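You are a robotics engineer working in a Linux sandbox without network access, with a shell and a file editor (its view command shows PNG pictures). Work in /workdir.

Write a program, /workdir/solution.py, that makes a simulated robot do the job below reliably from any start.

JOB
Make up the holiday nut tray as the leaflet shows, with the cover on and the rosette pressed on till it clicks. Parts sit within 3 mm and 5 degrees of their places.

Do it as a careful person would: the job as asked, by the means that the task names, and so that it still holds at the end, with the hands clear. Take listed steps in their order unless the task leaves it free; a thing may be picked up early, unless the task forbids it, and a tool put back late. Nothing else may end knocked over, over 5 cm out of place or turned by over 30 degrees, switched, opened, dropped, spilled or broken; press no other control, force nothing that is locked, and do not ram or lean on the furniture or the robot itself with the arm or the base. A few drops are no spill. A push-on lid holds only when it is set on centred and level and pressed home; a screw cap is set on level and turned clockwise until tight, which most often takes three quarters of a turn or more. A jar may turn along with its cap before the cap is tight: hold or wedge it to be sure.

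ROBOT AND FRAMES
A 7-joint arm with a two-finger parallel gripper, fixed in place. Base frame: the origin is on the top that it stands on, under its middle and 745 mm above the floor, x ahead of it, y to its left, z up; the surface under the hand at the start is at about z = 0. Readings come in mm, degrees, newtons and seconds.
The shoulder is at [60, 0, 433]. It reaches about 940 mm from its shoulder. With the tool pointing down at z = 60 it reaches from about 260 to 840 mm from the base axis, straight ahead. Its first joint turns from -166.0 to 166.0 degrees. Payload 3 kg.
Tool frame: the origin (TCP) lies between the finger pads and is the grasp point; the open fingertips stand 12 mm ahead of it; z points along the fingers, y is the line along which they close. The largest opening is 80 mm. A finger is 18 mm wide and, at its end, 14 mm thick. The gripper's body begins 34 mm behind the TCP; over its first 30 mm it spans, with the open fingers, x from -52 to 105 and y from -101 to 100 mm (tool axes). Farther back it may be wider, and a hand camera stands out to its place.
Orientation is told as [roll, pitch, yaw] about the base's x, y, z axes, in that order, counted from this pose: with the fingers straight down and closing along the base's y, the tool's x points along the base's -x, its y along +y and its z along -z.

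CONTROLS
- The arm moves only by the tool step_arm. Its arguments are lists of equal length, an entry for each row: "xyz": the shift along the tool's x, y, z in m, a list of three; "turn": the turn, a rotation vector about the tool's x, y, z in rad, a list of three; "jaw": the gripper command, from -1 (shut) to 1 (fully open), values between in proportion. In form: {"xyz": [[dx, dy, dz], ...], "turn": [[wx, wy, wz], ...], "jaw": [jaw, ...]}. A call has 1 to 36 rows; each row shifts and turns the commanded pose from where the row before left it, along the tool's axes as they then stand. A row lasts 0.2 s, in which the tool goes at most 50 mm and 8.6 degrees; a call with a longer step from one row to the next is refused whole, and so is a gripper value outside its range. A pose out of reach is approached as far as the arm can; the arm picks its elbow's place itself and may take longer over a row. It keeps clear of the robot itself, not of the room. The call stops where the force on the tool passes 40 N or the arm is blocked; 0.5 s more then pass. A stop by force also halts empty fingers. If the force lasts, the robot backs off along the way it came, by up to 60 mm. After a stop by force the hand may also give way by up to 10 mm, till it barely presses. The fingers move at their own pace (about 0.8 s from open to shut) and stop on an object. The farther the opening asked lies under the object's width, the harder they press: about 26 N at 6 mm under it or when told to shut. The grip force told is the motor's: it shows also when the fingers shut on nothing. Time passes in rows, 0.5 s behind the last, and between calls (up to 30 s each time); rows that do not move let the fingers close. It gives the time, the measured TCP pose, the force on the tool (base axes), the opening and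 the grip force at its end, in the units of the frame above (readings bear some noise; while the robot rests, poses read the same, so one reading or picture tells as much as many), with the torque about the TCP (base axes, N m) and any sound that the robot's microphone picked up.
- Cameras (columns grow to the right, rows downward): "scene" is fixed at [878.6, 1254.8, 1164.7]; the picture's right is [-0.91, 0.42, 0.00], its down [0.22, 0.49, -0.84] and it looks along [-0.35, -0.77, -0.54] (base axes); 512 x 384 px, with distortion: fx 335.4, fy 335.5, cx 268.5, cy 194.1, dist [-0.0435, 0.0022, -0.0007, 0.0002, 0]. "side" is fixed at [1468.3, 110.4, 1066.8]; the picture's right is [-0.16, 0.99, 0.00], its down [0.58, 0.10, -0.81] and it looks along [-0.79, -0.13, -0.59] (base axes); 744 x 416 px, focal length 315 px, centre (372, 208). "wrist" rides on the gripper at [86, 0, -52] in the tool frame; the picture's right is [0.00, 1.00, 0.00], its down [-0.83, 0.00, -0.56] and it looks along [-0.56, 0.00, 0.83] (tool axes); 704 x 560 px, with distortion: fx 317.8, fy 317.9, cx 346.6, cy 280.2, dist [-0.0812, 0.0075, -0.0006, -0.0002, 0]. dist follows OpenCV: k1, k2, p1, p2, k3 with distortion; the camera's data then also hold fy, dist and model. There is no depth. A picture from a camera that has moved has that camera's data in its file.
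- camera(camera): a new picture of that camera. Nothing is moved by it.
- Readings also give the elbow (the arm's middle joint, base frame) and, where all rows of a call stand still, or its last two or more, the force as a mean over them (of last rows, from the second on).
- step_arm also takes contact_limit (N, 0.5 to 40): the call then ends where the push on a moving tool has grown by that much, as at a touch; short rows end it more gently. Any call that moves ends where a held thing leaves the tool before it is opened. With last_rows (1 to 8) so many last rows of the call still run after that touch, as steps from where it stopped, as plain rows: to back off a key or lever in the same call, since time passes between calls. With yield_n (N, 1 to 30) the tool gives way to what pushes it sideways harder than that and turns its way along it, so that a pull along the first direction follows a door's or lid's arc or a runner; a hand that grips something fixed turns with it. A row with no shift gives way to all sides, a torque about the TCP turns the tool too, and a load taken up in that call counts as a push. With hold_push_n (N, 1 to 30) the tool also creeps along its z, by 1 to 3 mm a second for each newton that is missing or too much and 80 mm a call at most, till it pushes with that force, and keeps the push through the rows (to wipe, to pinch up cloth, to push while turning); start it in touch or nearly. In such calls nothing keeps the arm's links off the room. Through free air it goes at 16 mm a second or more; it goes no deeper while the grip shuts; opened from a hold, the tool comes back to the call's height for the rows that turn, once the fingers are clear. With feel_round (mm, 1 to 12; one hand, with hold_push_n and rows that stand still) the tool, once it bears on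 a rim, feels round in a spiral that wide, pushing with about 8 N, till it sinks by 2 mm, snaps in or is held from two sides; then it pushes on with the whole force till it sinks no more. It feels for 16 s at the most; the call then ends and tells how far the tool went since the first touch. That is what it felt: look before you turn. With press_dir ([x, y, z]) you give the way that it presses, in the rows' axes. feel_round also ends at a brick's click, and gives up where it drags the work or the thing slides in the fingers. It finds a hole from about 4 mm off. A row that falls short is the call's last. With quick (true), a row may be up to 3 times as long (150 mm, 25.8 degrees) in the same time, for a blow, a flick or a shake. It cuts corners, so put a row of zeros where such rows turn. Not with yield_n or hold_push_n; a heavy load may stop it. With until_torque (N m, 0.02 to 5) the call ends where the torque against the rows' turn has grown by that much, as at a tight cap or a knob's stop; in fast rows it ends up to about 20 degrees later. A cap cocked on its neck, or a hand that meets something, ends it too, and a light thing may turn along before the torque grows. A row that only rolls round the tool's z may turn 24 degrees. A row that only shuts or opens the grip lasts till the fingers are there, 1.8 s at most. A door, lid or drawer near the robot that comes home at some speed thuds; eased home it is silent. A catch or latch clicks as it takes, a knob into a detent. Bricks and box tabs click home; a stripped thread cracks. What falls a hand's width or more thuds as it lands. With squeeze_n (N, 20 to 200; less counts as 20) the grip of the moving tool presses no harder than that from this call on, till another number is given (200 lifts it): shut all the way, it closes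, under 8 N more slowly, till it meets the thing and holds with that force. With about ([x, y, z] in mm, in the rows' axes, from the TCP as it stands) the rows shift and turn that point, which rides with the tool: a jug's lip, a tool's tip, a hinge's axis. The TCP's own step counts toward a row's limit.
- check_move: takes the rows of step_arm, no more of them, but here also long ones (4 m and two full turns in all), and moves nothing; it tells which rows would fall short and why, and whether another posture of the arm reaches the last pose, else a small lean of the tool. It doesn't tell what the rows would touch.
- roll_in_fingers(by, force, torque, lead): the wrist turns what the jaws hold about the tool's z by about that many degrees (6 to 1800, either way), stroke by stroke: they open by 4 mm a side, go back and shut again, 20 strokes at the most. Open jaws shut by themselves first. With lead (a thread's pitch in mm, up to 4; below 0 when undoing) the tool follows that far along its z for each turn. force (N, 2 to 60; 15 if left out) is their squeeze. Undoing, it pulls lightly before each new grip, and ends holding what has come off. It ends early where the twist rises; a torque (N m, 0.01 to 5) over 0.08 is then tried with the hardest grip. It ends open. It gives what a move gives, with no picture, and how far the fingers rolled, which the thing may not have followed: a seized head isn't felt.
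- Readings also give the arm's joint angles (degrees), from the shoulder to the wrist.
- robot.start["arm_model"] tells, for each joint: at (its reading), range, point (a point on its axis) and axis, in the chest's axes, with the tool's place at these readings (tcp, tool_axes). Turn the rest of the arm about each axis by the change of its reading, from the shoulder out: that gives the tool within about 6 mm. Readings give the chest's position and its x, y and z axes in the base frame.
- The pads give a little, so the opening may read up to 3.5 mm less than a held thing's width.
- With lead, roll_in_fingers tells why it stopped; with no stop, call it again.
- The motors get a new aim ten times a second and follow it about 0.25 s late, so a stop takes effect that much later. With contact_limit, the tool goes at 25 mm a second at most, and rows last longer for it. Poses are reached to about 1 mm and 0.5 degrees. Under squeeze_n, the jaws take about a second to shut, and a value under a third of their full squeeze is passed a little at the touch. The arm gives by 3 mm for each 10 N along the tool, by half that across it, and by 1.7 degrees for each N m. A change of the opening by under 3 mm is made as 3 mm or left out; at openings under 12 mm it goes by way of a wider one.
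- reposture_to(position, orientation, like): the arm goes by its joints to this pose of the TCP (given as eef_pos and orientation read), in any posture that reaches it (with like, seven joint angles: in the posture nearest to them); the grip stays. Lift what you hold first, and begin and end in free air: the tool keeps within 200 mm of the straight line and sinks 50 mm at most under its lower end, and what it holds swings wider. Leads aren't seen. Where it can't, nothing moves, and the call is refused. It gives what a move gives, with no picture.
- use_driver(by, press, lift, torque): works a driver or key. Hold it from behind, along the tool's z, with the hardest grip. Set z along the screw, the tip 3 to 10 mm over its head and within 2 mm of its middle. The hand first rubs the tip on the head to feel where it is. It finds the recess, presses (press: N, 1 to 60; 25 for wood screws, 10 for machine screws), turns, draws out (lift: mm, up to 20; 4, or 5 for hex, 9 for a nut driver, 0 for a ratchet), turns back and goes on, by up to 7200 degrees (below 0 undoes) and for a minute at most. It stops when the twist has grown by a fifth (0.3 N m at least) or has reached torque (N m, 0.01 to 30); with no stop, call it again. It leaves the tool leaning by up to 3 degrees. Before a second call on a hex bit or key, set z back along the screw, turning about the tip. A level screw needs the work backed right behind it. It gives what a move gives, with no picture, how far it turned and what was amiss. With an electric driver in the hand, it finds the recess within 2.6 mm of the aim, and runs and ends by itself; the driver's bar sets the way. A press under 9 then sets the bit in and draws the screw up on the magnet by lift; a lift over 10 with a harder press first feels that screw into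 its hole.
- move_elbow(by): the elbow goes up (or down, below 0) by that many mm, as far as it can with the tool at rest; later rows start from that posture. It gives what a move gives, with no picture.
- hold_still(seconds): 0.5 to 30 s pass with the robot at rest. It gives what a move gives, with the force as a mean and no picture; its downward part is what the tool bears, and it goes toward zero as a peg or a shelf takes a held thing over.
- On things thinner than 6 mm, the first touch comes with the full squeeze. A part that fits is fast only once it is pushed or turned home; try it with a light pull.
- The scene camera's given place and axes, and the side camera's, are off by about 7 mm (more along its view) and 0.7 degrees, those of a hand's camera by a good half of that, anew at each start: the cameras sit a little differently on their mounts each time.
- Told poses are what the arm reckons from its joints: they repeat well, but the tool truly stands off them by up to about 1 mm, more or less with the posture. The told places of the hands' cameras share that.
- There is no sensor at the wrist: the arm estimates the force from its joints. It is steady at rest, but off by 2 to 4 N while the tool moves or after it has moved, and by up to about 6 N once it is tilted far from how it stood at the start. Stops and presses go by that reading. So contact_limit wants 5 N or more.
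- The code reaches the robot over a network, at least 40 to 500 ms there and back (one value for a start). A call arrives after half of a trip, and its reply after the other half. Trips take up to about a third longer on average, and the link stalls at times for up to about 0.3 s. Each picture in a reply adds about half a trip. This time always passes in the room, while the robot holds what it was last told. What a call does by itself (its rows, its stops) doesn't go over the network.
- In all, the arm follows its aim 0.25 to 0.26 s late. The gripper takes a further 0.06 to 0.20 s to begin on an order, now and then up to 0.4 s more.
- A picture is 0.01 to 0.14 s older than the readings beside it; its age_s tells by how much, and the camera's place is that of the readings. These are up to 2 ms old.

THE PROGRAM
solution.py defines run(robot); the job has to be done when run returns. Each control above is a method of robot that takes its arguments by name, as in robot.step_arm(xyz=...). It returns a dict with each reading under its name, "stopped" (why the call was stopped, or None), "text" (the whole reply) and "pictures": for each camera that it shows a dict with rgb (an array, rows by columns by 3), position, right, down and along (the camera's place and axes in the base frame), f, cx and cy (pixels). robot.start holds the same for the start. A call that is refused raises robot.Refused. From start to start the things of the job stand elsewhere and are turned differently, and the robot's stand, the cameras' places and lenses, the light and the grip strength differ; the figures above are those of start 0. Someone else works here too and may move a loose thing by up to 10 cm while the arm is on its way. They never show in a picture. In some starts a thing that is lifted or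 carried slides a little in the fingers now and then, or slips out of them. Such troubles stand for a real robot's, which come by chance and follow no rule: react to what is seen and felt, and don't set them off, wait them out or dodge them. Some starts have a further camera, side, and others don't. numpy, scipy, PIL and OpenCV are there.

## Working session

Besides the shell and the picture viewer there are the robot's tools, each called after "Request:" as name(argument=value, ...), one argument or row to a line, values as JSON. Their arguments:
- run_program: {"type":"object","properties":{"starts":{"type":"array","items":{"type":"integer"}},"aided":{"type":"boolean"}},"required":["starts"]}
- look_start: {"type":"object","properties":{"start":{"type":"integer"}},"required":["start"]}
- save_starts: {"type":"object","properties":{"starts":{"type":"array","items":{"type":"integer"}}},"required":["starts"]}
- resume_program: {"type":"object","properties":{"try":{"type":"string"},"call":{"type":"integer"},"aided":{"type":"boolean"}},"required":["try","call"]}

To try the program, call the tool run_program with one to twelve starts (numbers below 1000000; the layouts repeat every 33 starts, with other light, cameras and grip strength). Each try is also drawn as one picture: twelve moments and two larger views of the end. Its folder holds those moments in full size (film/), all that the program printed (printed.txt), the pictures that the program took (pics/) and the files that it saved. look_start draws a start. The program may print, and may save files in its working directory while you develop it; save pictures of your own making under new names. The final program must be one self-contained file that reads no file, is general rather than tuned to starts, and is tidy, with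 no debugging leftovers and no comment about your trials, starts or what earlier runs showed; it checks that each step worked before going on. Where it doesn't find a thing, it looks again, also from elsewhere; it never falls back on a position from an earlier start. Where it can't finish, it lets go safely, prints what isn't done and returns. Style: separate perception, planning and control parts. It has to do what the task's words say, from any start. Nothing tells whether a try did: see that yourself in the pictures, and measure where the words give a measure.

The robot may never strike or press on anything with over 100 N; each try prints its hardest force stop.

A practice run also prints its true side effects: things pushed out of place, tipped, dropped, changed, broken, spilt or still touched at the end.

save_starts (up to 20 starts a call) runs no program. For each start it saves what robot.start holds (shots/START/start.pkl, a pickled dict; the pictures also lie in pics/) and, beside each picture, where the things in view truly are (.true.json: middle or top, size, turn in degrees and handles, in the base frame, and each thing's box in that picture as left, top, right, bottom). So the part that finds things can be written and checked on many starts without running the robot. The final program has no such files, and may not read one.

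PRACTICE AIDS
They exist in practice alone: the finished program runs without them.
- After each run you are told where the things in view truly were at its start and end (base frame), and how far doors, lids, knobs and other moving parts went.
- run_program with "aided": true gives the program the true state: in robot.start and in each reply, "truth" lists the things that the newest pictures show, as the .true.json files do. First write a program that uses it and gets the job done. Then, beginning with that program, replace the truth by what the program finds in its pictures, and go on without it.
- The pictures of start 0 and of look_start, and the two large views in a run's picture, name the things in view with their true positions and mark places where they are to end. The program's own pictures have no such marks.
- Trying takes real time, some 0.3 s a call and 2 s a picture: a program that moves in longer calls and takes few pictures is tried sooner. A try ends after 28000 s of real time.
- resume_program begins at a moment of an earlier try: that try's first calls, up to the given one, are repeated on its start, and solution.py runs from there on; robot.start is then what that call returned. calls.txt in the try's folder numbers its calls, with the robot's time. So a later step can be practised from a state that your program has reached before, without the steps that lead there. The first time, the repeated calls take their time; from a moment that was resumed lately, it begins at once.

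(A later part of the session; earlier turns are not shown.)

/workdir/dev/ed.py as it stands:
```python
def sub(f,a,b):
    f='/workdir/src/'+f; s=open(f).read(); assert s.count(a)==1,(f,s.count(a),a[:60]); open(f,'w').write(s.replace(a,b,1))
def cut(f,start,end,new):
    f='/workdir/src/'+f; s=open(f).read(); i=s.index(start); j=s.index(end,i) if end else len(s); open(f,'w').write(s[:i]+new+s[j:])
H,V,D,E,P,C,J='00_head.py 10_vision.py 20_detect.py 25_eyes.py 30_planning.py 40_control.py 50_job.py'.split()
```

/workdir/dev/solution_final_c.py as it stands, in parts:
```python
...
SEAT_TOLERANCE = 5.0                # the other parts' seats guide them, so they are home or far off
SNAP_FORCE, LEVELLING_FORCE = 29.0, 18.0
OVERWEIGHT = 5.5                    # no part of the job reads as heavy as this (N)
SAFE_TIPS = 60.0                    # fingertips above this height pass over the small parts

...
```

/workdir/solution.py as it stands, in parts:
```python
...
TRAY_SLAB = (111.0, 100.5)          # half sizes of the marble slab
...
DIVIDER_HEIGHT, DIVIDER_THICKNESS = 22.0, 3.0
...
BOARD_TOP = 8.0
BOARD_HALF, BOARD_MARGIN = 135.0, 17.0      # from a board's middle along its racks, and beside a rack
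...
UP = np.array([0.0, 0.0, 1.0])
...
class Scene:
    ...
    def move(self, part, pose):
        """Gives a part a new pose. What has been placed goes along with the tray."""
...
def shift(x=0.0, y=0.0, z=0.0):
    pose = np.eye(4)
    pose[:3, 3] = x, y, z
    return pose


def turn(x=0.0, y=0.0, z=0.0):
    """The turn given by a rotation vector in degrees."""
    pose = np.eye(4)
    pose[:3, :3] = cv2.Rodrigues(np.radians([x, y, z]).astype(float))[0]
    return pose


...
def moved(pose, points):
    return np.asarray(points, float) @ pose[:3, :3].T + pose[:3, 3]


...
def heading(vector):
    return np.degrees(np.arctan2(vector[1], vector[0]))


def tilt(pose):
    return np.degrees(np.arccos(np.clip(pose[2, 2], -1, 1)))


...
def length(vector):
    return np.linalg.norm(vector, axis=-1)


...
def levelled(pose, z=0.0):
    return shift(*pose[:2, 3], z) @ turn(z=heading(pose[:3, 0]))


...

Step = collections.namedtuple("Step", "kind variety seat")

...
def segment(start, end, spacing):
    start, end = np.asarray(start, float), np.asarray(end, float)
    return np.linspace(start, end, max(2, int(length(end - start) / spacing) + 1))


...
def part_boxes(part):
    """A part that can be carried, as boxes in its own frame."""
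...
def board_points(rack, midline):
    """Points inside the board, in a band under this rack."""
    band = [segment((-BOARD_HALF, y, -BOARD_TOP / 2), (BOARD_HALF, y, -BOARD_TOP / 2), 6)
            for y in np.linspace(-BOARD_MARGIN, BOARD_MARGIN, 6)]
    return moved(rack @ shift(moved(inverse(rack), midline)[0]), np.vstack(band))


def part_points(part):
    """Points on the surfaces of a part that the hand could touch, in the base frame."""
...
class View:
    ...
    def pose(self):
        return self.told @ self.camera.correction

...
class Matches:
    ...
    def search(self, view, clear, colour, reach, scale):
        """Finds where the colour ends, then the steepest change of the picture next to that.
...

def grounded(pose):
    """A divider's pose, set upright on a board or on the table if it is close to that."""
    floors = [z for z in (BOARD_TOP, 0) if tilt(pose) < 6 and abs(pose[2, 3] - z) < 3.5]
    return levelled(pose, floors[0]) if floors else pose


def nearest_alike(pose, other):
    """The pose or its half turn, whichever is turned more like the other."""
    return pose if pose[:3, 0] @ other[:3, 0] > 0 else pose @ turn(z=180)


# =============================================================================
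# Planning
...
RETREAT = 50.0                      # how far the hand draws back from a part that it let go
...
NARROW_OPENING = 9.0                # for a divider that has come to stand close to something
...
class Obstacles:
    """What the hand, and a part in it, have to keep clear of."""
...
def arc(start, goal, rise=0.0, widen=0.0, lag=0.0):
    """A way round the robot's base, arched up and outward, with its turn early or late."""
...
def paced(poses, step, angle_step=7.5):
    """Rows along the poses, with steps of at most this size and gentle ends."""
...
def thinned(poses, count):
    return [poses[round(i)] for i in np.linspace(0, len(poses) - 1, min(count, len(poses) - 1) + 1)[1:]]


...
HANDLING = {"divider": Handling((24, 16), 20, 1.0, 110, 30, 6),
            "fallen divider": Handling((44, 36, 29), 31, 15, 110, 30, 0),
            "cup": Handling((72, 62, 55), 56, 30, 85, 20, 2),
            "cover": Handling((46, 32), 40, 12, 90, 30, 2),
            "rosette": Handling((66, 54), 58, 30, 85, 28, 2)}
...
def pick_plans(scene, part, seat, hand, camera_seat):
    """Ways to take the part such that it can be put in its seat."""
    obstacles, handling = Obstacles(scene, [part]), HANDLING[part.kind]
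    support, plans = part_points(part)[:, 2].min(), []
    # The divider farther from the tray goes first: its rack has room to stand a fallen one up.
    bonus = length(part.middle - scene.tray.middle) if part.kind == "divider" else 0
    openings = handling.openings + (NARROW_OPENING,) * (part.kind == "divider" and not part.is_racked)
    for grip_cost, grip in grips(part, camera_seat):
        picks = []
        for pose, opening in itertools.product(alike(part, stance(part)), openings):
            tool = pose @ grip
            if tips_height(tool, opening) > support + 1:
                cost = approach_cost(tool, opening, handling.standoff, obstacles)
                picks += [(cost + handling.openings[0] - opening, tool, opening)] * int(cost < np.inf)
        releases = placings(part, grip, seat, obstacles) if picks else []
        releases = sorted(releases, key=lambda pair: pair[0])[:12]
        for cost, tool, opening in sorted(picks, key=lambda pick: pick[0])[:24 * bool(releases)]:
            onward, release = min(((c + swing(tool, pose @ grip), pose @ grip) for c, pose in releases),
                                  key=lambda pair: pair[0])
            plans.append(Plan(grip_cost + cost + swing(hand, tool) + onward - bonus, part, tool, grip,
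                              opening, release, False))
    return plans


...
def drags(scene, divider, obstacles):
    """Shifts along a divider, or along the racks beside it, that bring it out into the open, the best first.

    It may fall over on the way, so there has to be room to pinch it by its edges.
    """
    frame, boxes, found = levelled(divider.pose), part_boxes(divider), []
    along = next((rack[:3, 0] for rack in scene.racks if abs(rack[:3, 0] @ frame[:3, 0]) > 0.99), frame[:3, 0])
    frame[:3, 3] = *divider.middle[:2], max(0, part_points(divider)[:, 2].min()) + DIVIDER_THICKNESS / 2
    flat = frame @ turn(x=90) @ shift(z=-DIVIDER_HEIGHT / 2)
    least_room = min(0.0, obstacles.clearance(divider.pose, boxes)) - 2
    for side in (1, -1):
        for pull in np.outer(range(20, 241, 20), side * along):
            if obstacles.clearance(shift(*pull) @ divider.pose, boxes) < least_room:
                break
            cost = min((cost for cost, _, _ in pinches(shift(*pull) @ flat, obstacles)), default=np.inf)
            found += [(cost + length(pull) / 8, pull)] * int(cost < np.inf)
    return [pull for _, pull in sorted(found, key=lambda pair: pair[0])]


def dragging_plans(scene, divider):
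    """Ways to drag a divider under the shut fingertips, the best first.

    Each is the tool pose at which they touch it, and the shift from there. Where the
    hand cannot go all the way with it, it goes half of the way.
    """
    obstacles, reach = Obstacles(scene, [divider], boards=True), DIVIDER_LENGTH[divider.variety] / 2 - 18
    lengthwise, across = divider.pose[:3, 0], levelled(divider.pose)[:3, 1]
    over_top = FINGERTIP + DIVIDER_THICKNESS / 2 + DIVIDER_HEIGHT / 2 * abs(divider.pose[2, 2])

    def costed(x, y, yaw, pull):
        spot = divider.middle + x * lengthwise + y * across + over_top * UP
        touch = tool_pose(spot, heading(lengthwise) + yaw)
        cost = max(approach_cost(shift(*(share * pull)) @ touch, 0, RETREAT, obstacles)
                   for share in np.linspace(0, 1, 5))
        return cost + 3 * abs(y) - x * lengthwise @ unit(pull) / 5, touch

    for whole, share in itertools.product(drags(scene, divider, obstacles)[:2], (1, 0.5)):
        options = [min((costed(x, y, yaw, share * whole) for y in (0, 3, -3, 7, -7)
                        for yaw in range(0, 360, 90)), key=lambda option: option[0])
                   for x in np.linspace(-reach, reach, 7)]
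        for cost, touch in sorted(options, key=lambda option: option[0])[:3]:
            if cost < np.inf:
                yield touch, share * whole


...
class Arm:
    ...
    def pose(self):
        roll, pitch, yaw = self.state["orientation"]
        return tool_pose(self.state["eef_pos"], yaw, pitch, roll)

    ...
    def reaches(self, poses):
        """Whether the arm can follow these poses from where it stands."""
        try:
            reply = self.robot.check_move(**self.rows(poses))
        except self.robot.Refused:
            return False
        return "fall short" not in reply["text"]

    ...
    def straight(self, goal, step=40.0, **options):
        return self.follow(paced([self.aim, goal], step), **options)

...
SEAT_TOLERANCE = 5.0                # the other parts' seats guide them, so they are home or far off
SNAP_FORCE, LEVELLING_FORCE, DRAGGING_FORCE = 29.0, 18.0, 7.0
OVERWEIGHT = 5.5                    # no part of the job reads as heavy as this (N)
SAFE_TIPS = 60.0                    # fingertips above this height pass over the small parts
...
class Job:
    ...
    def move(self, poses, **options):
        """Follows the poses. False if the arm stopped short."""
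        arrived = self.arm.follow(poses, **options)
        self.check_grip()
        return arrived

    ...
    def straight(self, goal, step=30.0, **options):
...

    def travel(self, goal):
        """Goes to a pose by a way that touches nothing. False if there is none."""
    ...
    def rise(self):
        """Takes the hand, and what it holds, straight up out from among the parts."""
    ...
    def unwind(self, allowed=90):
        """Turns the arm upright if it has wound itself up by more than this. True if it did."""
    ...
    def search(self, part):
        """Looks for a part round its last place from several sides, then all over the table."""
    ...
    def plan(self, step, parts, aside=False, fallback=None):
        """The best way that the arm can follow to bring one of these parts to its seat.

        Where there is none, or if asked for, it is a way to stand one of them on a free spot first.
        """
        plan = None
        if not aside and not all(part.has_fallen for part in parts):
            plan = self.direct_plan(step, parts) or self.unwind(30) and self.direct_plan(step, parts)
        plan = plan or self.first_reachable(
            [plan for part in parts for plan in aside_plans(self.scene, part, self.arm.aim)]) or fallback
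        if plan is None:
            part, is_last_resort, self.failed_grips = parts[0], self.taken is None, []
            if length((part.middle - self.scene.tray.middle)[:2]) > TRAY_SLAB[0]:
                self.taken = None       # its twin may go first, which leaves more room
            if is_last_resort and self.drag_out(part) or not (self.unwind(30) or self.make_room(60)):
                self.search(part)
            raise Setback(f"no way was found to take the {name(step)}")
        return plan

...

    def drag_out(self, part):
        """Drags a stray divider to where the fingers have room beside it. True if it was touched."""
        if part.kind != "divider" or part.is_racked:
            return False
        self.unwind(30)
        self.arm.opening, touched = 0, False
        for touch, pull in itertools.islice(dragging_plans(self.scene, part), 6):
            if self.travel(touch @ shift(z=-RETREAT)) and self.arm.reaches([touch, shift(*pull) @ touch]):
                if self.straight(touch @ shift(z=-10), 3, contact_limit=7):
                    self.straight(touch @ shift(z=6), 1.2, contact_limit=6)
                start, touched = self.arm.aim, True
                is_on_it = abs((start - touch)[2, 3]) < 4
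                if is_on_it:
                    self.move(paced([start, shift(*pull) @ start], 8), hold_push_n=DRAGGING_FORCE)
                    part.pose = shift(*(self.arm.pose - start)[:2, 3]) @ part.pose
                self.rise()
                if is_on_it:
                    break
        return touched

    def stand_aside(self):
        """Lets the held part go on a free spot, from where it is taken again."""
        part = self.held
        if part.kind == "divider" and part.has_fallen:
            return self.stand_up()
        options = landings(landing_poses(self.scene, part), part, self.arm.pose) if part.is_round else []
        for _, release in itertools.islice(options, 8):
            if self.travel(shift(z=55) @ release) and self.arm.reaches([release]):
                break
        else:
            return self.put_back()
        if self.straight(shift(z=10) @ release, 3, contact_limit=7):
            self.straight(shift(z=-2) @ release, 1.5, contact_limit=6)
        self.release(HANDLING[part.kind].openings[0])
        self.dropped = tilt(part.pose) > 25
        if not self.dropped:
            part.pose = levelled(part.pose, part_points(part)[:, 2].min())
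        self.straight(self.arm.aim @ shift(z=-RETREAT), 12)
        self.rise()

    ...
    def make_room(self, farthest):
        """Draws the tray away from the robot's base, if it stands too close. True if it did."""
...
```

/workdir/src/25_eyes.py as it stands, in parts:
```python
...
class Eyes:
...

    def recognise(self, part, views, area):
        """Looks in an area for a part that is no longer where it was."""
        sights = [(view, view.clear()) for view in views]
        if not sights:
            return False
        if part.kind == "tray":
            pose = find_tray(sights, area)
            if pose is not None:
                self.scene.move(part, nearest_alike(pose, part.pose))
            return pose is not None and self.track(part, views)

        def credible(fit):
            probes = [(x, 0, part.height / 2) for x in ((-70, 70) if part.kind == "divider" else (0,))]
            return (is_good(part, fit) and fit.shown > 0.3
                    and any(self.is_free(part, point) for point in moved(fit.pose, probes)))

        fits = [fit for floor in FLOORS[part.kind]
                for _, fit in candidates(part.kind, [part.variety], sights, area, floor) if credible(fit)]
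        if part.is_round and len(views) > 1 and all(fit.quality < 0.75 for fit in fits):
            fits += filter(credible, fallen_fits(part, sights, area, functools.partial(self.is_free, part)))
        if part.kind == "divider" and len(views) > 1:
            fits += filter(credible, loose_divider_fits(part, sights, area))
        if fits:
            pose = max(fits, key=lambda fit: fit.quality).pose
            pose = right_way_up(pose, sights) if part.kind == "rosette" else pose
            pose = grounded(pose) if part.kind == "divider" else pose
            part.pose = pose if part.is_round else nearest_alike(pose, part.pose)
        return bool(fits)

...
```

View /tmp/m.png

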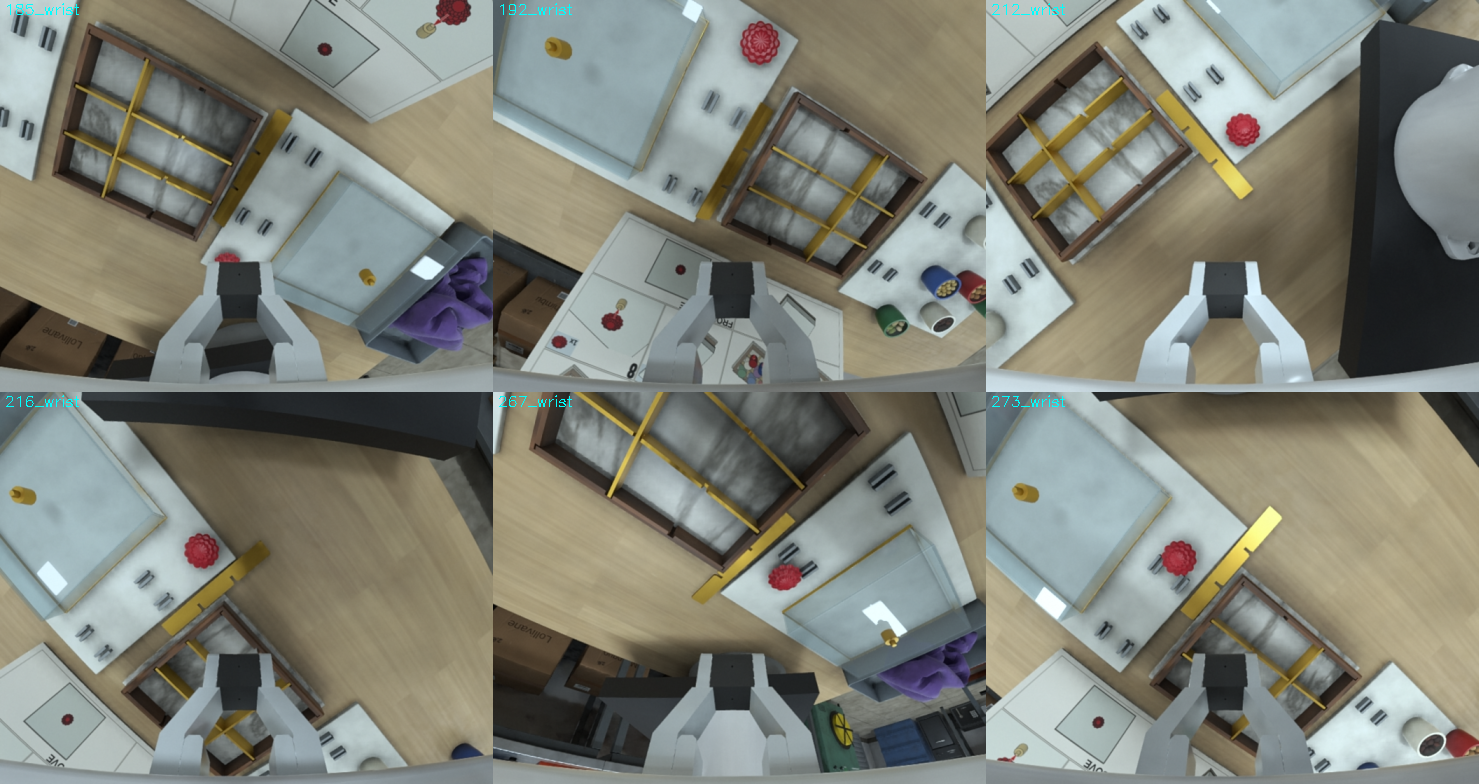

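```bash
cd /workdir/dev && cat > e1.py <<'EOF'
from ed import *
cut(E,'def grounded(','def nearest_alike(','''def grounded(pose):
    """A divider's pose, stood upright or laid flat on a board or on the table if it is close to that."""
    middle, roll = moved(pose, DIVIDER_HEIGHT / 2 * UP), 90 * np.sign(pose[2, 1])
    for floor in (BOARD_TOP, 0):
        if tilt(pose) < 6 and abs(pose[2, 3] - floor) < 3.5:
            return levelled(pose, floor)
        if abs(tilt(pose) - 90) < 16 and abs(pose[2, 0]) < 0.025 and -1 < middle[2] - floor < 4.5:
            return flat_pose(middle, heading(pose[:3, 0]), floor, roll)
    return pose


''')
sub(H,'''Step = collections.namedtuple(''','''def flat_pose(middle, yaw, floor, roll=90):
    """The pose of a divider that lies on its side at this spot."""
    return (shift(*middle[:2], floor + DIVIDER_THICKNESS / 2) @ turn(z=yaw) @ turn(x=roll)
            @ shift(z=-DIVIDER_HEIGHT / 2))


Step = collections.namedtuple(''')
sub(H,'''    band = [segment((-BOARD_HALF, y, -BOARD_TOP / 2), (BOARD_HALF, y, -BOARD_TOP / 2), 6)
''','''    band = [segment((-BOARD_HALF, y, -2), (BOARD_HALF, y, -2), 6)
''')
sub(H,'"""Points inside the board, in a band under this rack."""','"""Points just under the top of the board, in a band along this rack."""')
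sub(P,'''    frame, boxes, found = levelled(divider.pose), part_boxes(divider), []
    along = next((rack[:3, 0] for rack in scene.racks if abs(rack[:3, 0] @ frame[:3, 0]) > 0.99), frame[:3, 0])
    frame[:3, 3] = *divider.middle[:2], max(0, part_points(divider)[:, 2].min()) + DIVIDER_THICKNESS / 2
    flat = frame @ turn(x=90) @ shift(z=-DIVIDER_HEIGHT / 2)
''','''    lengthwise, boxes, found = levelled(divider.pose)[:3, 0], part_boxes(divider), []
    along = next((rack[:3, 0] for rack in scene.racks if abs(rack[:3, 0] @ lengthwise) > 0.99), lengthwise)
    flat = flat_pose(divider.middle, heading(lengthwise), max(0, part_points(divider)[:, 2].min()))
''')
sub(P,'''        for cost, touch in sorted(options, key=lambda option: option[0])[:3]:
''','''        for cost, touch in sorted(options, key=lambda option: option[0]):
''')
sub(P,'''    obstacles, handling = Obstacles(scene, [part]), HANDLING[part.kind]
    support, plans''','''    is_stray = part.kind == "divider" and not part.is_racked
    obstacles, handling = Obstacles(scene, [part], boards=is_stray), HANDLING[part.kind]
    support, plans''')
sub(P,'''    openings = handling.openings + (NARROW_OPENING,) * (part.kind == "divider" and not part.is_racked)
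''','''    openings = handling.openings + (NARROW_OPENING,) * is_stray
''')
sub(J,'''SNAP_FORCE, LEVELLING_FORCE, DRAGGING_FORCE = 29.0, 18.0, 7.0
''','''SNAP_FORCE, LEVELLING_FORCE = 29.0, 18.0
DRAGGING_DEPTH = 2.0                # the arm gives by this much under a light press
''')
cut(J,'    def drag_out(','    def stand_aside(','''    def drag_out(self, part):
        """Drags a stray divider to where the fingers have room beside it. True if it was touched."""
        if part.kind != "divider" or part.is_racked:
            return False
        self.unwind(30)
        self.arm.opening, touches = 0, 0
        for touch, pull in dragging_plans(self.scene, part):
            before, after = touch @ shift(z=-RETREAT), shift(*pull) @ touch
            if touches < 3 and self.arm.reaches([*thinned(arc(self.arm.aim, before), 12), touch, after]) \\
                    and self.travel(before):
                touches += 1
                if self.straight(touch @ shift(z=-8), 3, contact_limit=7):
                    self.straight(touch @ shift(z=8), 1.2, contact_limit=6)
                if (self.arm.pose - touch)[2, 3] < 4:
                    start = self.arm.aim @ shift(z=DRAGGING_DEPTH)
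                    self.move([start] + paced([start, shift(*pull) @ start], 5), contact_limit=16)
                    part.pose, touches = shift(*(self.arm.pose - start)[:2, 3]) @ part.pose, 3
                self.rise()
        return touches > 0

''')
sub(J,'''            part, is_last_resort, self.failed_grips = parts[0], self.taken is None, []
            if length((part.middle - self.scene.tray.middle)[:2]) > TRAY_SLAB[0]:
                self.taken = None       # its twin may go first, which leaves more room
            if is_last_resort and self.drag_out(part) or not (self.unwind(30) or self.make_room(60)):
                self.search(part)
''','''            part, self.failed_grips, dragged = parts[0], [], False
            if self.taken is not None and length((part.middle - self.scene.tray.middle)[:2]) > TRAY_SLAB[0]:
                self.taken = None       # its twin may go first, which leaves more room
            else:
                dragged = self.drag_out(part)
            if dragged or not (self.unwind(30) or self.make_room(60)):
                self.search(part)
''')
cut(J,'        self.arm.opening, touches = 0, 0','    def stand_aside(','''        self.arm.opening, touches = 0, 0
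        for touch, pull in dragging_plans(self.scene, part):
            before, after = touch @ shift(z=-RETREAT), shift(*pull) @ touch
            if self.arm.reaches([*thinned(arc(self.arm.aim, before), 12), touch, after]) \\
                    and self.travel(before):
                touches += 1
                if self.drag(part, touch, pull) or touches == 3:
                    break
        return touches > 0

    def drag(self, part, touch, pull):
        """Feels down to a part and draws it along. False if the fingertips met something higher up."""
        if self.straight(touch @ shift(z=-8), 3, contact_limit=7):
            self.straight(touch @ shift(z=8), 1.2, contact_limit=6)
        is_on_it = (self.arm.pose - touch)[2, 3] < 4
        if is_on_it:
            start = self.arm.aim @ shift(z=DRAGGING_DEPTH)
            self.move([start] + paced([start, shift(*pull) @ start], 5), contact_limit=16)
            part.pose = shift(*(self.arm.pose - start)[:2, 3]) @ part.pose
        self.rise()
        return is_on_it

''')
EOF
python3 e1.py; cd ..; ./mk; cat dev/drop3.txt >> solution.py; python3 -c "import solution"; awk 'length>110' src/*.py
```

```text
2732 lines
```

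Request:
run_program(
  starts=[27,39,13,1],
  aided=true,
)

```text
start 27: the program ran to its end; ended at 806 s after 391 calls; force stops 0; side effects: none; picture: runs/051_start27/film.png
truly, at the start (base frame, mm): marble tray middle [435.0, 55.0, 18.0], turned -136.0 degrees; long divider middle [605.0, 159.0, 19.0], turned -45.0 degrees; short divider middle [381.0, -115.0, 19.0], turned -45.0 degrees; long divider middle [578.0, 132.0, 19.0], turned -45.0 degrees; short divider middle [354.0, -142.0, 19.0], turned -45.0 degrees; hazelnut cup middle [711.0, 265.0, 27.0], turned -135.0 degrees; chickpea cup middle [651.0, 328.0, 27.0], turned 30.0 degrees; pistachio cup middle [715.0, 148.0, 27.0], turned -135.0 degrees; raisin cup middle [595.0, 268.0, 27.0], turned -135.0 degrees; turkish delight cup middle [851.0, 277.0, 27.0], turned -151.0 degrees; raisin cup middle [760.0, 200.0, 27.0], turned -9.0 degrees; pistachio cup middle [781.0, 308.0, 27.0], turned 145.0 degrees; chickpea cup middle [644.0, 204.0, 27.0], turned 31.0 degrees; hazelnut cup middle [485.0, 431.0, 19.0], turned 81.0 degrees; tray cover middle [223.0, -223.0, 42.0], turned -135.0 degrees; rosette middle [268.0, -29.0, 19.0], turned -135.0 degrees
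truly, at the end (base frame, mm): marble tray middle [435.0, 55.0, 18.0], turned -136.0 degrees; long divider middle [455.0, 35.0, 25.0], turned -136.0 degrees; short divider middle [566.0, 156.0, 19.0], turned 135.0 degrees; long divider middle [415.0, 76.0, 25.0], turned 45.0 degrees; short divider middle [458.0, 78.0, 25.0], turned -46.0 degrees; hazelnut cup middle [711.0, 265.0, 27.0], turned -135.0 degrees; chickpea cup middle [651.0, 328.0, 27.0], turned 30.0 degrees; pistachio cup middle [715.0, 148.0, 27.0], turned -135.0 degrees; raisin cup middle [595.0, 268.0, 27.0], turned -135.0 degrees; turkish delight cup middle [851.0, 277.0, 27.0], turned -151.0 degrees; raisin cup middle [760.0, 200.0, 27.0], turned -9.0 degrees; pistachio cup middle [781.0, 308.0, 27.0], turned 145.0 degrees; chickpea cup middle [644.0, 204.0, 27.0], turned 31.0 degrees; hazelnut cup middle [485.0, 431.0, 19.0], turned 81.0 degrees; tray cover middle [223.0, -223.0, 42.0], turned -135.0 degrees; rosette middle [268.0, -29.0, 19.0], turned -135.0 degrees
145s Setback: the long divider slipped out of the fingers.
181s Setback: no way was found to take the long divider.
228s Setback: no way was found to take the long divider.
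275s Setback: no way was found to take the long divider.
392s Setback: the short divider slipped out of the fingers.
435s Setback: no way was found to take the short divider.
487s Setback: no way was found to take the short divider.
546s Setback: no way was found to take the short divider.
595s Setback: no way was found to take the short divider.
645s Setback: no way was found to take the short divider.
700s Setback: no way was found to take the short divider.
753s Setback: no way was found to take the short divider.
803s Stopping: the short divider could not be put in its place.
806s Not done: short divider, red cup, blue cup, green cup, white cup, purple cup, white cup, green cup, blue cup, red cup, cover, rosette.
JUDGE BAD worst 471.6 short divider 64.5, red cup 281.0, blue cup 254.6, green cup 337.5, white cup 203.5, purple cup 471.6, white cup 329.8, green cup 273.7, blue cup 271.1, red cup 403.2, cover 349.7, rosette 198.2
calls 390 pics 61 cpu 162

start 39: the program ran to its end; ended at 575 s after 266 calls; force stops 0; side effects: none; picture: runs/051_start39/film.png
truly, at the start (base frame, mm): marble tray middle [468.0, 10.0, 18.0], turned -133.0 degrees; long divider middle [605.0, 158.0, 19.0], turned -45.0 degrees; short divider middle [381.0, -115.0, 19.0], turned -45.0 degrees; long divider middle [578.0, 132.0, 19.0], turned -45.0 degrees; short divider middle [354.0, -142.0, 19.0], turned -45.0 degrees; hazelnut cup middle [711.0, 264.0, 27.0], turned -135.0 degrees; chickpea cup middle [578.0, 451.0, 19.0], turned -67.0 degrees; pistachio cup middle [745.0, 112.0, 27.0], turned -101.0 degrees; raisin cup middle [595.0, 268.0, 27.0], turned -135.0 degrees; turkish delight cup middle [734.0, 397.0, 27.0], turned -21.0 degrees;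 raisin cup middle [771.0, 204.0, 27.0], turned -135.0 degrees; pistachio cup middle [778.0, 314.0, 27.0], turned -144.0 degrees; chickpea cup middle [676.0, 197.0, 27.0], turned 23.0 degrees; hazelnut cup middle [634.0, 354.0, 27.0], turned -131.0 degrees; tray cover middle [223.0, -223.0, 42.0], turned -135.0 degrees; rosette middle [268.0, -29.0, 19.0], turned -135.0 degrees
truly, at the end (base frame, mm): marble tray middle [468.0, 13.0, 18.0], turned -134.0 degrees; long divider middle [488.0, -7.0, 25.0], turned 46.0 degrees; short divider middle [401.0, -94.0, 2.0], turned -43.0 degrees; long divider middle [447.0, 33.0, 25.0], turned 46.0 degrees; short divider middle [490.0, 36.0, 25.0], turned -44.0 degrees; hazelnut cup middle [711.0, 264.0, 27.0], turned -135.0 degrees; chickpea cup middle [578.0, 451.0, 19.0], turned -67.0 degrees; pistachio cup middle [745.0, 112.0, 27.0], turned -101.0 degrees; raisin cup middle [595.0, 268.0, 27.0], turned -135.0 degrees; turkish delight cup middle [734.0, 397.0, 27.0], turned -21.0 degrees; raisin cup middle [771.0, 204.0, 27.0], turned -135.0 degrees; pistachio cup middle [778.0, 314.0, 27.0], turned -144.0 degrees; chickpea cup middle [676.0, 197.0, 27.0], turned 23.0 degrees; hazelnut cup middle [634.0, 354.0, 27.0], turned -131.0 degrees; tray cover middle [222.0, -225.0, 42.0], turned -135.0 degrees; rosette middle [266.0, -30.0, 19.0], turned -135.0 degrees
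128s Setback: the long divider slipped out of the fingers.
247s Setback: the short divider slipped out of the fingers.
290s Setback: no way was found to take the short divider.
339s Setback: no way was found to take the short divider.
394s Setback: no way was found to take the short divider.
432s Setback: no way was found to take the short divider.
467s Setback: no way was found to take the short divider.
502s Setback: no way was found to take the short divider.
535s Setback: no way was found to take the short divider.
568s Setback: no way was found to take the short divider.
572s Stopping: the short divider could not be put in its place.
575s Not done: short divider, red cup, blue cup, green cup, white cup, purple cup, white cup, green cup, blue cup, red cup, cover, rosette.
JUDGE BAD worst 467.2 short divider 63.8, red cup 291.0, blue cup 279.1, green cup 335.8, white cup 224.8, purple cup 467.2, white cup 346.5, green cup 273.9, blue cup 287.9, red cup 417.4, cover 342.3, rosette 216.8
calls 265 pics 55 cpu 164

start 13: the program ran to its end; ended at 740 s after 317 calls; force stops 0; side effects: none; picture: runs/051_start13/film.png
truly, at the start (base frame, mm): marble tray middle [471.0, 17.0, 18.0], turned -135.0 degrees; long divider middle [605.0, 159.0, 19.0], turned -45.0 degrees; short divider middle [381.0, -115.0, 19.0], turned -45.0 degrees; long divider middle [578.0, 132.0, 19.0], turned -45.0 degrees; short divider middle [354.0, -142.0, 19.0], turned -45.0 degrees; hazelnut cup middle [691.0, 293.0, 27.0], turned -127.0 degrees; chickpea cup middle [699.0, 399.0, 27.0], turned -37.0 degrees; pistachio cup middle [715.0, 148.0, 27.0], turned -135.0 degrees; raisin cup middle [595.0, 268.0, 27.0], turned -135.0 degrees; turkish delight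 cup middle [837.0, 293.0, 27.0], turned -37.0 degrees; raisin cup middle [803.0, 224.0, 27.0], turned 144.0 degrees; pistachio cup middle [764.0, 339.0, 27.0], turned 60.0 degrees; chickpea cup middle [643.0, 211.0, 27.0], turned 177.0 degrees; hazelnut cup middle [523.0, 396.0, 19.0], turned 128.0 degrees; tray cover middle [223.0, -223.0, 42.0], turned -135.0 degrees; rosette middle [268.0, -29.0, 19.0], turned -135.0 degrees
truly, at the end (base frame, mm): marble tray middle [471.0, 17.0, 18.0], turned -135.0 degrees; long divider middle [491.0, -3.0, 25.0], turned -135.0 degrees; short divider middle [305.0, 9.0, 2.0], turned -46.0 degrees; long divider middle [451.0, 38.0, 25.0], turned 45.0 degrees; short divider middle [493.0, 40.0, 25.0], turned -45.0 degrees; hazelnut cup middle [692.0, 293.0, 27.0], turned -127.0 degrees; chickpea cup middle [699.0, 399.0, 27.0], turned -37.0 degrees; pistachio cup middle [715.0, 148.0, 27.0], turned -135.0 degrees; raisin cup middle [595.0, 268.0, 27.0], turned -135.0 degrees; turkish delight cup middle [837.0, 293.0, 27.0], turned -37.0 degrees; raisin cup middle [803.0, 225.0, 27.0], turned 144.0 degrees; pistachio cup middle [764.0, 339.0, 27.0], turned 60.0 degrees; chickpea cup middle [644.0, 211.0, 27.0], turned 177.0 degrees; hazelnut cup middle [523.0, 396.0, 19.0], turned 128.0 degrees; tray cover middle [224.0, -223.0, 42.0], turned -135.0 degrees; rosette middle [268.0, -29.0, 19.0], turned -135.0 degrees
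152s Setback: the long divider slipped out of the fingers.
287s Setback: the short divider slipped out of the fingers.
331s Setback: no way was found to take the short divider.
382s Setback: no way was found to take the short divider.
441s Setback: no way was found to take the short divider.
490s Setback: no way was found to take the short divider.
548s Setback: no way was found to take the short divider.
605s Setback: no way was found to take the short divider.
659s Setback: no way was found to take the short divider.
732s Setback: no way was found to take the short divider.
737s Stopping: the short divider could not be put in its place.
740s Not done: short divider, red cup, blue cup, green cup, white cup, purple cup, white cup, green cup, blue cup, red cup, cover, rosette.
JUDGE BAD worst 458.4 short divider 63.8, red cup 303.1, blue cup 269.3, green cup 330.0, white cup 220.4, purple cup 458.4, white cup 341.2, green cup 243.4, blue cup 263.0, red cup 408.1, cover 344.4, rosette 218.4
calls 316 pics 55 cpu 150

start 1: the program ran to its end; ended at 632 s after 271 calls; force stops 0; side effects: none; picture: runs/051_start1/film.png
truly, at the start (base frame, mm): marble tray middle [387.0, -271.0, 18.0], turned 180.0 degrees; long divider middle [590.0, -266.0, 19.0], turned -90.0 degrees; short divider middle [238.0, -301.0, 19.0], turned -90.0 degrees; long divider middle [552.0, -266.0, 19.0], turned -90.0 degrees; short divider middle [200.0, -301.0, 19.0], turned -90.0 degrees; hazelnut cup middle [740.0, -266.0, 27.0], turned 180.0 degrees; chickpea cup middle [793.0, -31.0, 19.0], turned -85.0 degrees; pistachio cup middle [675.0, -368.0, 27.0], turned -92.0 degrees; raisin cup middle [660.0, -181.0, 27.0], turned 180.0 degrees; turkish delight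 cup middle [820.0, -351.0, 27.0], turned 180.0 degrees; raisin cup middle [748.0, -396.0, 27.0], turned -135.0 degrees; pistachio cup middle [835.0, -262.0, 27.0], turned -79.0 degrees; chickpea cup middle [660.0, -266.0, 27.0], turned 180.0 degrees; hazelnut cup middle [740.0, -181.0, 27.0], turned 180.0 degrees; tray cover middle [50.0, -266.0, 42.0], turned 180.0 degrees; rosette middle [221.0, -132.0, 19.0], turned 27.0 degrees
truly, at the end (base frame, mm): marble tray middle [388.0, -271.0, 18.0], turned 180.0 degrees; long divider middle [388.0, -300.0, 25.0], turned -1.0 degrees; short divider middle [356.0, -271.0, 25.0], turned -90.0 degrees; long divider middle [388.0, -242.0, 25.0], turned 0.0 degrees; short divider middle [420.0, -271.0, 25.0], turned -90.0 degrees; hazelnut cup middle [740.0, -266.0, 27.0], turned 180.0 degrees; chickpea cup middle [793.0, -31.0, 19.0], turned -85.0 degrees; pistachio cup middle [675.0, -368.0, 27.0], turned -92.0 degrees; raisin cup middle [660.0, -181.0, 27.0], turned 180.0 degrees; turkish delight cup middle [820.0, -351.0, 27.0], turned 180.0 degrees; raisin cup middle [748.0, -396.0, 27.0], turned -135.0 degrees; pistachio cup middle [835.0, -262.0, 27.0], turned -79.0 degrees; chickpea cup middle [660.0, -266.0, 27.0], turned 180.0 degrees; hazelnut cup middle [740.0, -181.0, 27.0], turned 180.0 degrees; tray cover middle [50.0, -266.0, 42.0], turned 180.0 degrees; rosette middle [222.0, -132.0, 19.0], turned 27.0 degrees
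161s Setback: the long divider slipped out of the fingers.
309s Setback: the short divider slipped out of the fingers.
357s Setback: no way was found to take the short divider.
412s Setback: no way was found to take the short divider.
441s Setback: no way was found to take the short divider.
496s Setback: no way was found to take the short divider.
559s Setback: no way was found to take the short divider.
631s Not done: red cup, blue cup, green cup, white cup, purple cup, white cup, green cup, blue cup, red cup, cover, rosette.
JUDGE BAD worst 439.4 red cup 294.7, blue cup 279.0, green cup 353.3, white cup 226.7, purple cup 439.4, white cup 347.9, green cup 271.1, blue cup 277.0, red cup 417.3, cover 338.1, rosette 226.3
calls 270 pics 49 cpu 82
```

```bash
cd /workdir; for r in 051_start27 051_start39 051_start13 051_start1; do echo == $r; W=150 ./ev $r 140 900 | grep -a "INJ\|DRAG\|recog\|stop row\|ASIDE\|met some\|NOWAY" | cut -c1-135 | sed 's/recognise //; s/ divider//' | awk '!/gap [23]\./' | head -36; done
```

```text
== 051_start27
 143.1 #78 INJECT gap 26.0 1
 158.9 #90 long False 3 [553.6,106,19] err[2.6,3,9] tilt 0.0/38 dyaw 0.8
 171.9 #96 long True 5 [552.3,103.3,10.1] err[1.3,0.3,0.1] tilt 30.2/38 dyaw 0.1
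 213.8 #107 DRAG True [440.8,215.7,10.1]
 228.0 #116 long True 3 [541.1,108.4,11] err[0.1,0.4,0] tilt 0.0/0 dyaw -0.2
 247.5 #122 stop row 12: contact [490,170.6,34.1] F [-0.1,0.7,1.1] gap 0.0
 260.9 #124 DRAG True [429.5,220.7,11]
 275.0 #133 long True 3 [432.9,218,11] err[-0.1,0,0] tilt 0.0/0 dyaw -0.2
 389.8 #192 INJECT gap 29.5 1
 409.4 #204 short True 3 [412.2,-85.3,11.5] err[0.2,-0.3,0.5] tilt 25.5/26 dyaw -0.3
 434.7 #216 short True 3 [411.9,-85.3,11.4] err[-0.1,-0.3,0.4] tilt 25.8/26 dyaw -0.3
 456.1 #222 stop row 12: contact [410.2,-87,33.2] F [0.7,-0.1,0.9] gap 0.0
 471.5 #225 DRAG True [280.3,48.7,11.4]
 477.4 #231 NOWAY [309,12,210,180,-8,0] -> [238,32,212,71,36,0] [132,17,-112,166,31,33,-202]
 477.4 #234 NOWAY [309,12,210,180,-8,0] -> [241,33,271,69,36,0] [132,17,-112,166,31,33,-202]
 487.2 #240 short True 3 [409.8,-87.5,8.7] err[-0.2,-0.5,-0.3] tilt 37.2/41 dyaw 0.6
 516.1 #249 stop row 11: contact [410.2,-85.9,28.9] F [1.7,0.2,1.2] gap 0.0
 530.5 #252 DRAG True [283.7,36.8,8.7]
 536.3 #258 NOWAY [310,9,207,180,-8,0] -> [239,28,209,71,36,0] [129,16,-111,166,30,32,-201]
 536.3 #261 NOWAY [310,9,207,180,-8,0] -> [242,30,269,69,36,0] [129,16,-111,166,30,32,-201]
 546.1 #267 short True 3 [406.5,-90.8,1.5] err[0.5,0.2,-0.5] tilt 90.0/90 dyaw -0.2
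 575.3 #276 stop row 11: contact [406.1,-89.8,15.1] F [0.4,-0.5,1.2] gap 0.0
 578.3 #277 stop row 3: contact [406,-89.7,15.1] F [0.3,-0.7,5.8] gap 0.0
 582.3 #278 DRAG True [406.4,-90.7,1.5]
 595.2 #287 short True 3 [405.3,-90.6,1.5] err[0.3,-0.6,-0.5] tilt 90.0/90 dyaw -0.1
 616.8 #293 stop row 9: contact [405.3,-90.2,15.1] F [0.9,0.3,1.1] gap 0.0
 630.1 #295 DRAG True [291.8,23.9,1.5]
 645.0 #305 short True 3 [313.5,3.7,1.5] err[-0.5,-0.3,-0.5] tilt 90.0/90 dyaw 0.4
 679.3 #314 stop row 9: contact [297.1,21.4,15.2] F [1.5,-0.2,1.1] gap 0.0
 686.3 #316 DRAG True [308.6,7.8,1.5]
 699.9 #325 short True 3 [310.9,6.3,10.3] err[0.9,-0.7,8.3] tilt 69.4/90 dyaw 0.5
 735.1 #333 DRAG True [269.1,48.9,10.3]
 735.1 #336 NOWAY [258,0,130,45,0,0] -> [298,13,209,180,-8,0] [11,12,-22,175,-38,-7,-18]
 735.1 #339 NOWAY [258,0,130,45,0,0] -> [333,13,257,180,-8,0] [11,12,-22,175,-38,-7,-18]
 735.1 #342 NOWAY [258,0,130,45,0,0] -> [320,13,337,180,2,0] [11,12,-22,175,-38,-7,-18]
 735.1 #345 NOWAY [258,0,130,45,0,0] -> [375,13,314,180,-8,0] [11,12,-22,175,-38,-7,-18]
== 051_start39
 244.8 #148 INJECT gap 18.8 1
 266.8 #160 short True 3 [403.6,-90.3,9.9] err[-1.4,-0.3,-0.1] tilt 28.8/37 dyaw -0.1
 290.0 #172 short True 3 [403.3,-90.4,9.9] err[-1.7,-0.4,-0.1] tilt 28.9/37 dyaw -0.0
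 311.2 #178 stop row 16: contact [383.6,-77.3,29.3] F [-0.6,-2.1,-0.6] gap 0.0
 325.1 #180 DRAG True [304.6,6,9.9]
 339.1 #189 short True 3 [399.6,-93.1,10.9] err[-2.4,0.9,3.9] tilt 44.1/57 dyaw -0.0
 379.4 #200 DRAG True [306.4,3,10.9]
 393.5 #209 short True 3 [399.5,-93.9,1.5] err[-1.5,0.1,-0.5] tilt 90.0/90 dyaw -0.6
 403.9 #213 DRAG False [399.5,-93.9,1.5]
 432.2 #222 short True 3 [399.3,-93.8,1.5] err[-1.7,0.2,-0.5] tilt 90.0/90 dyaw -0.6
 436.5 #223 DRAG False [399.3,-93.8,1.5]
 467.3 #232 short True 3 [399.3,-93.7,1.5] err[-1.7,0.3,-0.5] tilt 90.0/90 dyaw -0.6
 471.4 #233 DRAG False [399.3,-93.7,1.5]
 502.0 #242 short True 3 [399.3,-93.7,1.5] err[-1.7,0.3,-0.5] tilt 90.0/90 dyaw -0.6
 505.7 #243 DRAG False [399.3,-93.7,1.5]
 535.0 #252 short True 3 [399.3,-93.7,1.5] err[-1.7,0.3,-0.5] tilt 90.0/90 dyaw -0.5
 539.1 #253 DRAG False [399.3,-93.7,1.5]
 568.1 #262 short True 3 [399.2,-93.7,1.5] err[-1.8,0.3,-0.5] tilt 90.0/90 dyaw -0.6
== 051_start13
 149.2 #78 INJECT gap 28.9 0
 165.8 #90 long True 3 [555.9,109.2,11] err[-0.1,1.2,0] tilt 0.0/0 dyaw 0.1
 284.7 #148 INJECT gap 29.3 1
 305.7 #160 short True 3 [407.9,-85.9,9.2] err[-0.1,1.1,0.2] tilt 43.5/44 dyaw -0.0
 331.4 #172 short True 3 [407.1,-86.5,9.8] err[-0.9,0.5,0.8] tilt 35.6/44 dyaw 0.1
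 351.3 #178 stop row 13: contact [390.3,-68.9,29.5] F [-0.3,2.2,1.1] gap 0.0
 365.7 #180 DRAG True [299.2,21.7,9.8]
 381.8 #189 short True 3 [404.8,-89.4,1.5] err[-0.2,0.6,-0.5] tilt 90.0/90 dyaw 0.0
 415.1 #198 stop row 11: contact [402.3,-88.2,15.3] F [-0.1,1.5,3.4] gap 0.0
 426.0 #200 DRAG True [342,-25.1,1.5]
 440.7 #209 short True 3 [348.3,-32.5,1.5] err[-0.7,0.5,-0.5] tilt 90.0/90 dyaw -0.1
 466.1 #215 stop row 10: contact [300.1,19.7,15.1] F [0.1,1,1.3] gap 0.0
 473.5 #217 DRAG True [340.6,-23.9,1.5]
 490.4 #226 short True 3 [340.9,-26,1.5] err[-0.1,1,-0.5] tilt 90.0/90 dyaw 0.0
 530.7 #237 DRAG True [337,-21.9,1.5]
 547.8 #246 short True 3 [340.2,-26,1.5] err[-0.8,0,-0.5] tilt 90.0/90 dyaw -0.0
 580.2 #255 stop row 9: contact [295.3,26.5,15.4] F [-0.3,0.8,2] gap 0.0
 587.7 #257 DRAG True [332.7,-18.7,1.5]
 605.0 #266 short True 3 [337.9,-23.7,1.5] err[-0.1,0.3,-0.5] tilt 90.0/90 dyaw 0.0
 646.4 #277 DRAG True [334.3,-19.4,1.5]
 659.1 #286 short True 3 [337.5,-22.1,1.5] err[-0.5,0.9,-0.5] tilt 90.0/90 dyaw -0.1
 707.2 #302 stop row 13: contact [386.4,-72.4,15.3] F [0.9,1,0.3] gap 0.0
 716.8 #304 DRAG True [303.4,11.5,1.5]
 731.8 #313 short True 3 [304.3,10.2,1.5] err[-0.7,1.2,-0.5] tilt 90.0/90 dyaw -0.1
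== 051_start1
 158.1 #78 INJECT gap 37.8 0
 176.9 #90 long True 3 [517.7,-266,11] err[0.7,0,0] tilt 0.0/0 dyaw 0.5
 220.4 #108 stop row 9: contact [383.8,-242.6,46.3] F [-1.4,-0.1,0.6] gap 1.8
 305.7 #148 INJECT gap 21.2 1
 329.3 #160 short True 3 [273.2,-300.2,13.3] err[2.2,-0.2,2.3] tilt 11.2/0 dyaw 0.1
 356.9 #172 short True 3 [273.1,-299.9,14.6] err[2.1,0.1,3.6] tilt 9.1/0 dyaw 0.1
 379.9 #178 stop row 9: contact [273.5,-230.5,40.3] F [-1,1.2,-0.6] gap 0.0
 395.0 #181 DRAG True [273.1,-124,14.6]
 412.1 #190 short True 3 [271.9,-299.2,19] err[0.9,0.8,8] tilt 0.0/0 dyaw -0.0
 424.0 #194 DRAG False [271.9,-299.2,19]
 441.1 #203 short True 3 [272.9,-299.9,14.4] err[1.9,0.1,3.4] tilt 8.9/0 dyaw 0.0
 463.5 #209 stop row 13: contact [273.5,-227.4,35.7] F [0.5,-1.1,-0.2] gap 0.0
 479.4 #212 DRAG True [274.1,-129.2,14.4]
 496.2 #221 short True 3 [273.2,-255.7,11] err[2.2,0.3,0] tilt 0.0/0 dyaw -0.5
 529.1 #230 stop row 13: contact [273.2,-185.9,34.5] F [-1.7,-1.4,1.6] gap 0.0
 542.5 #232 DRAG True [273.9,-127.6,11]
 559.1 #241 short True 3 [271.4,-132.6,11] err[-0.6,0.4,0] tilt 0.0/0 dyaw 0.6
```

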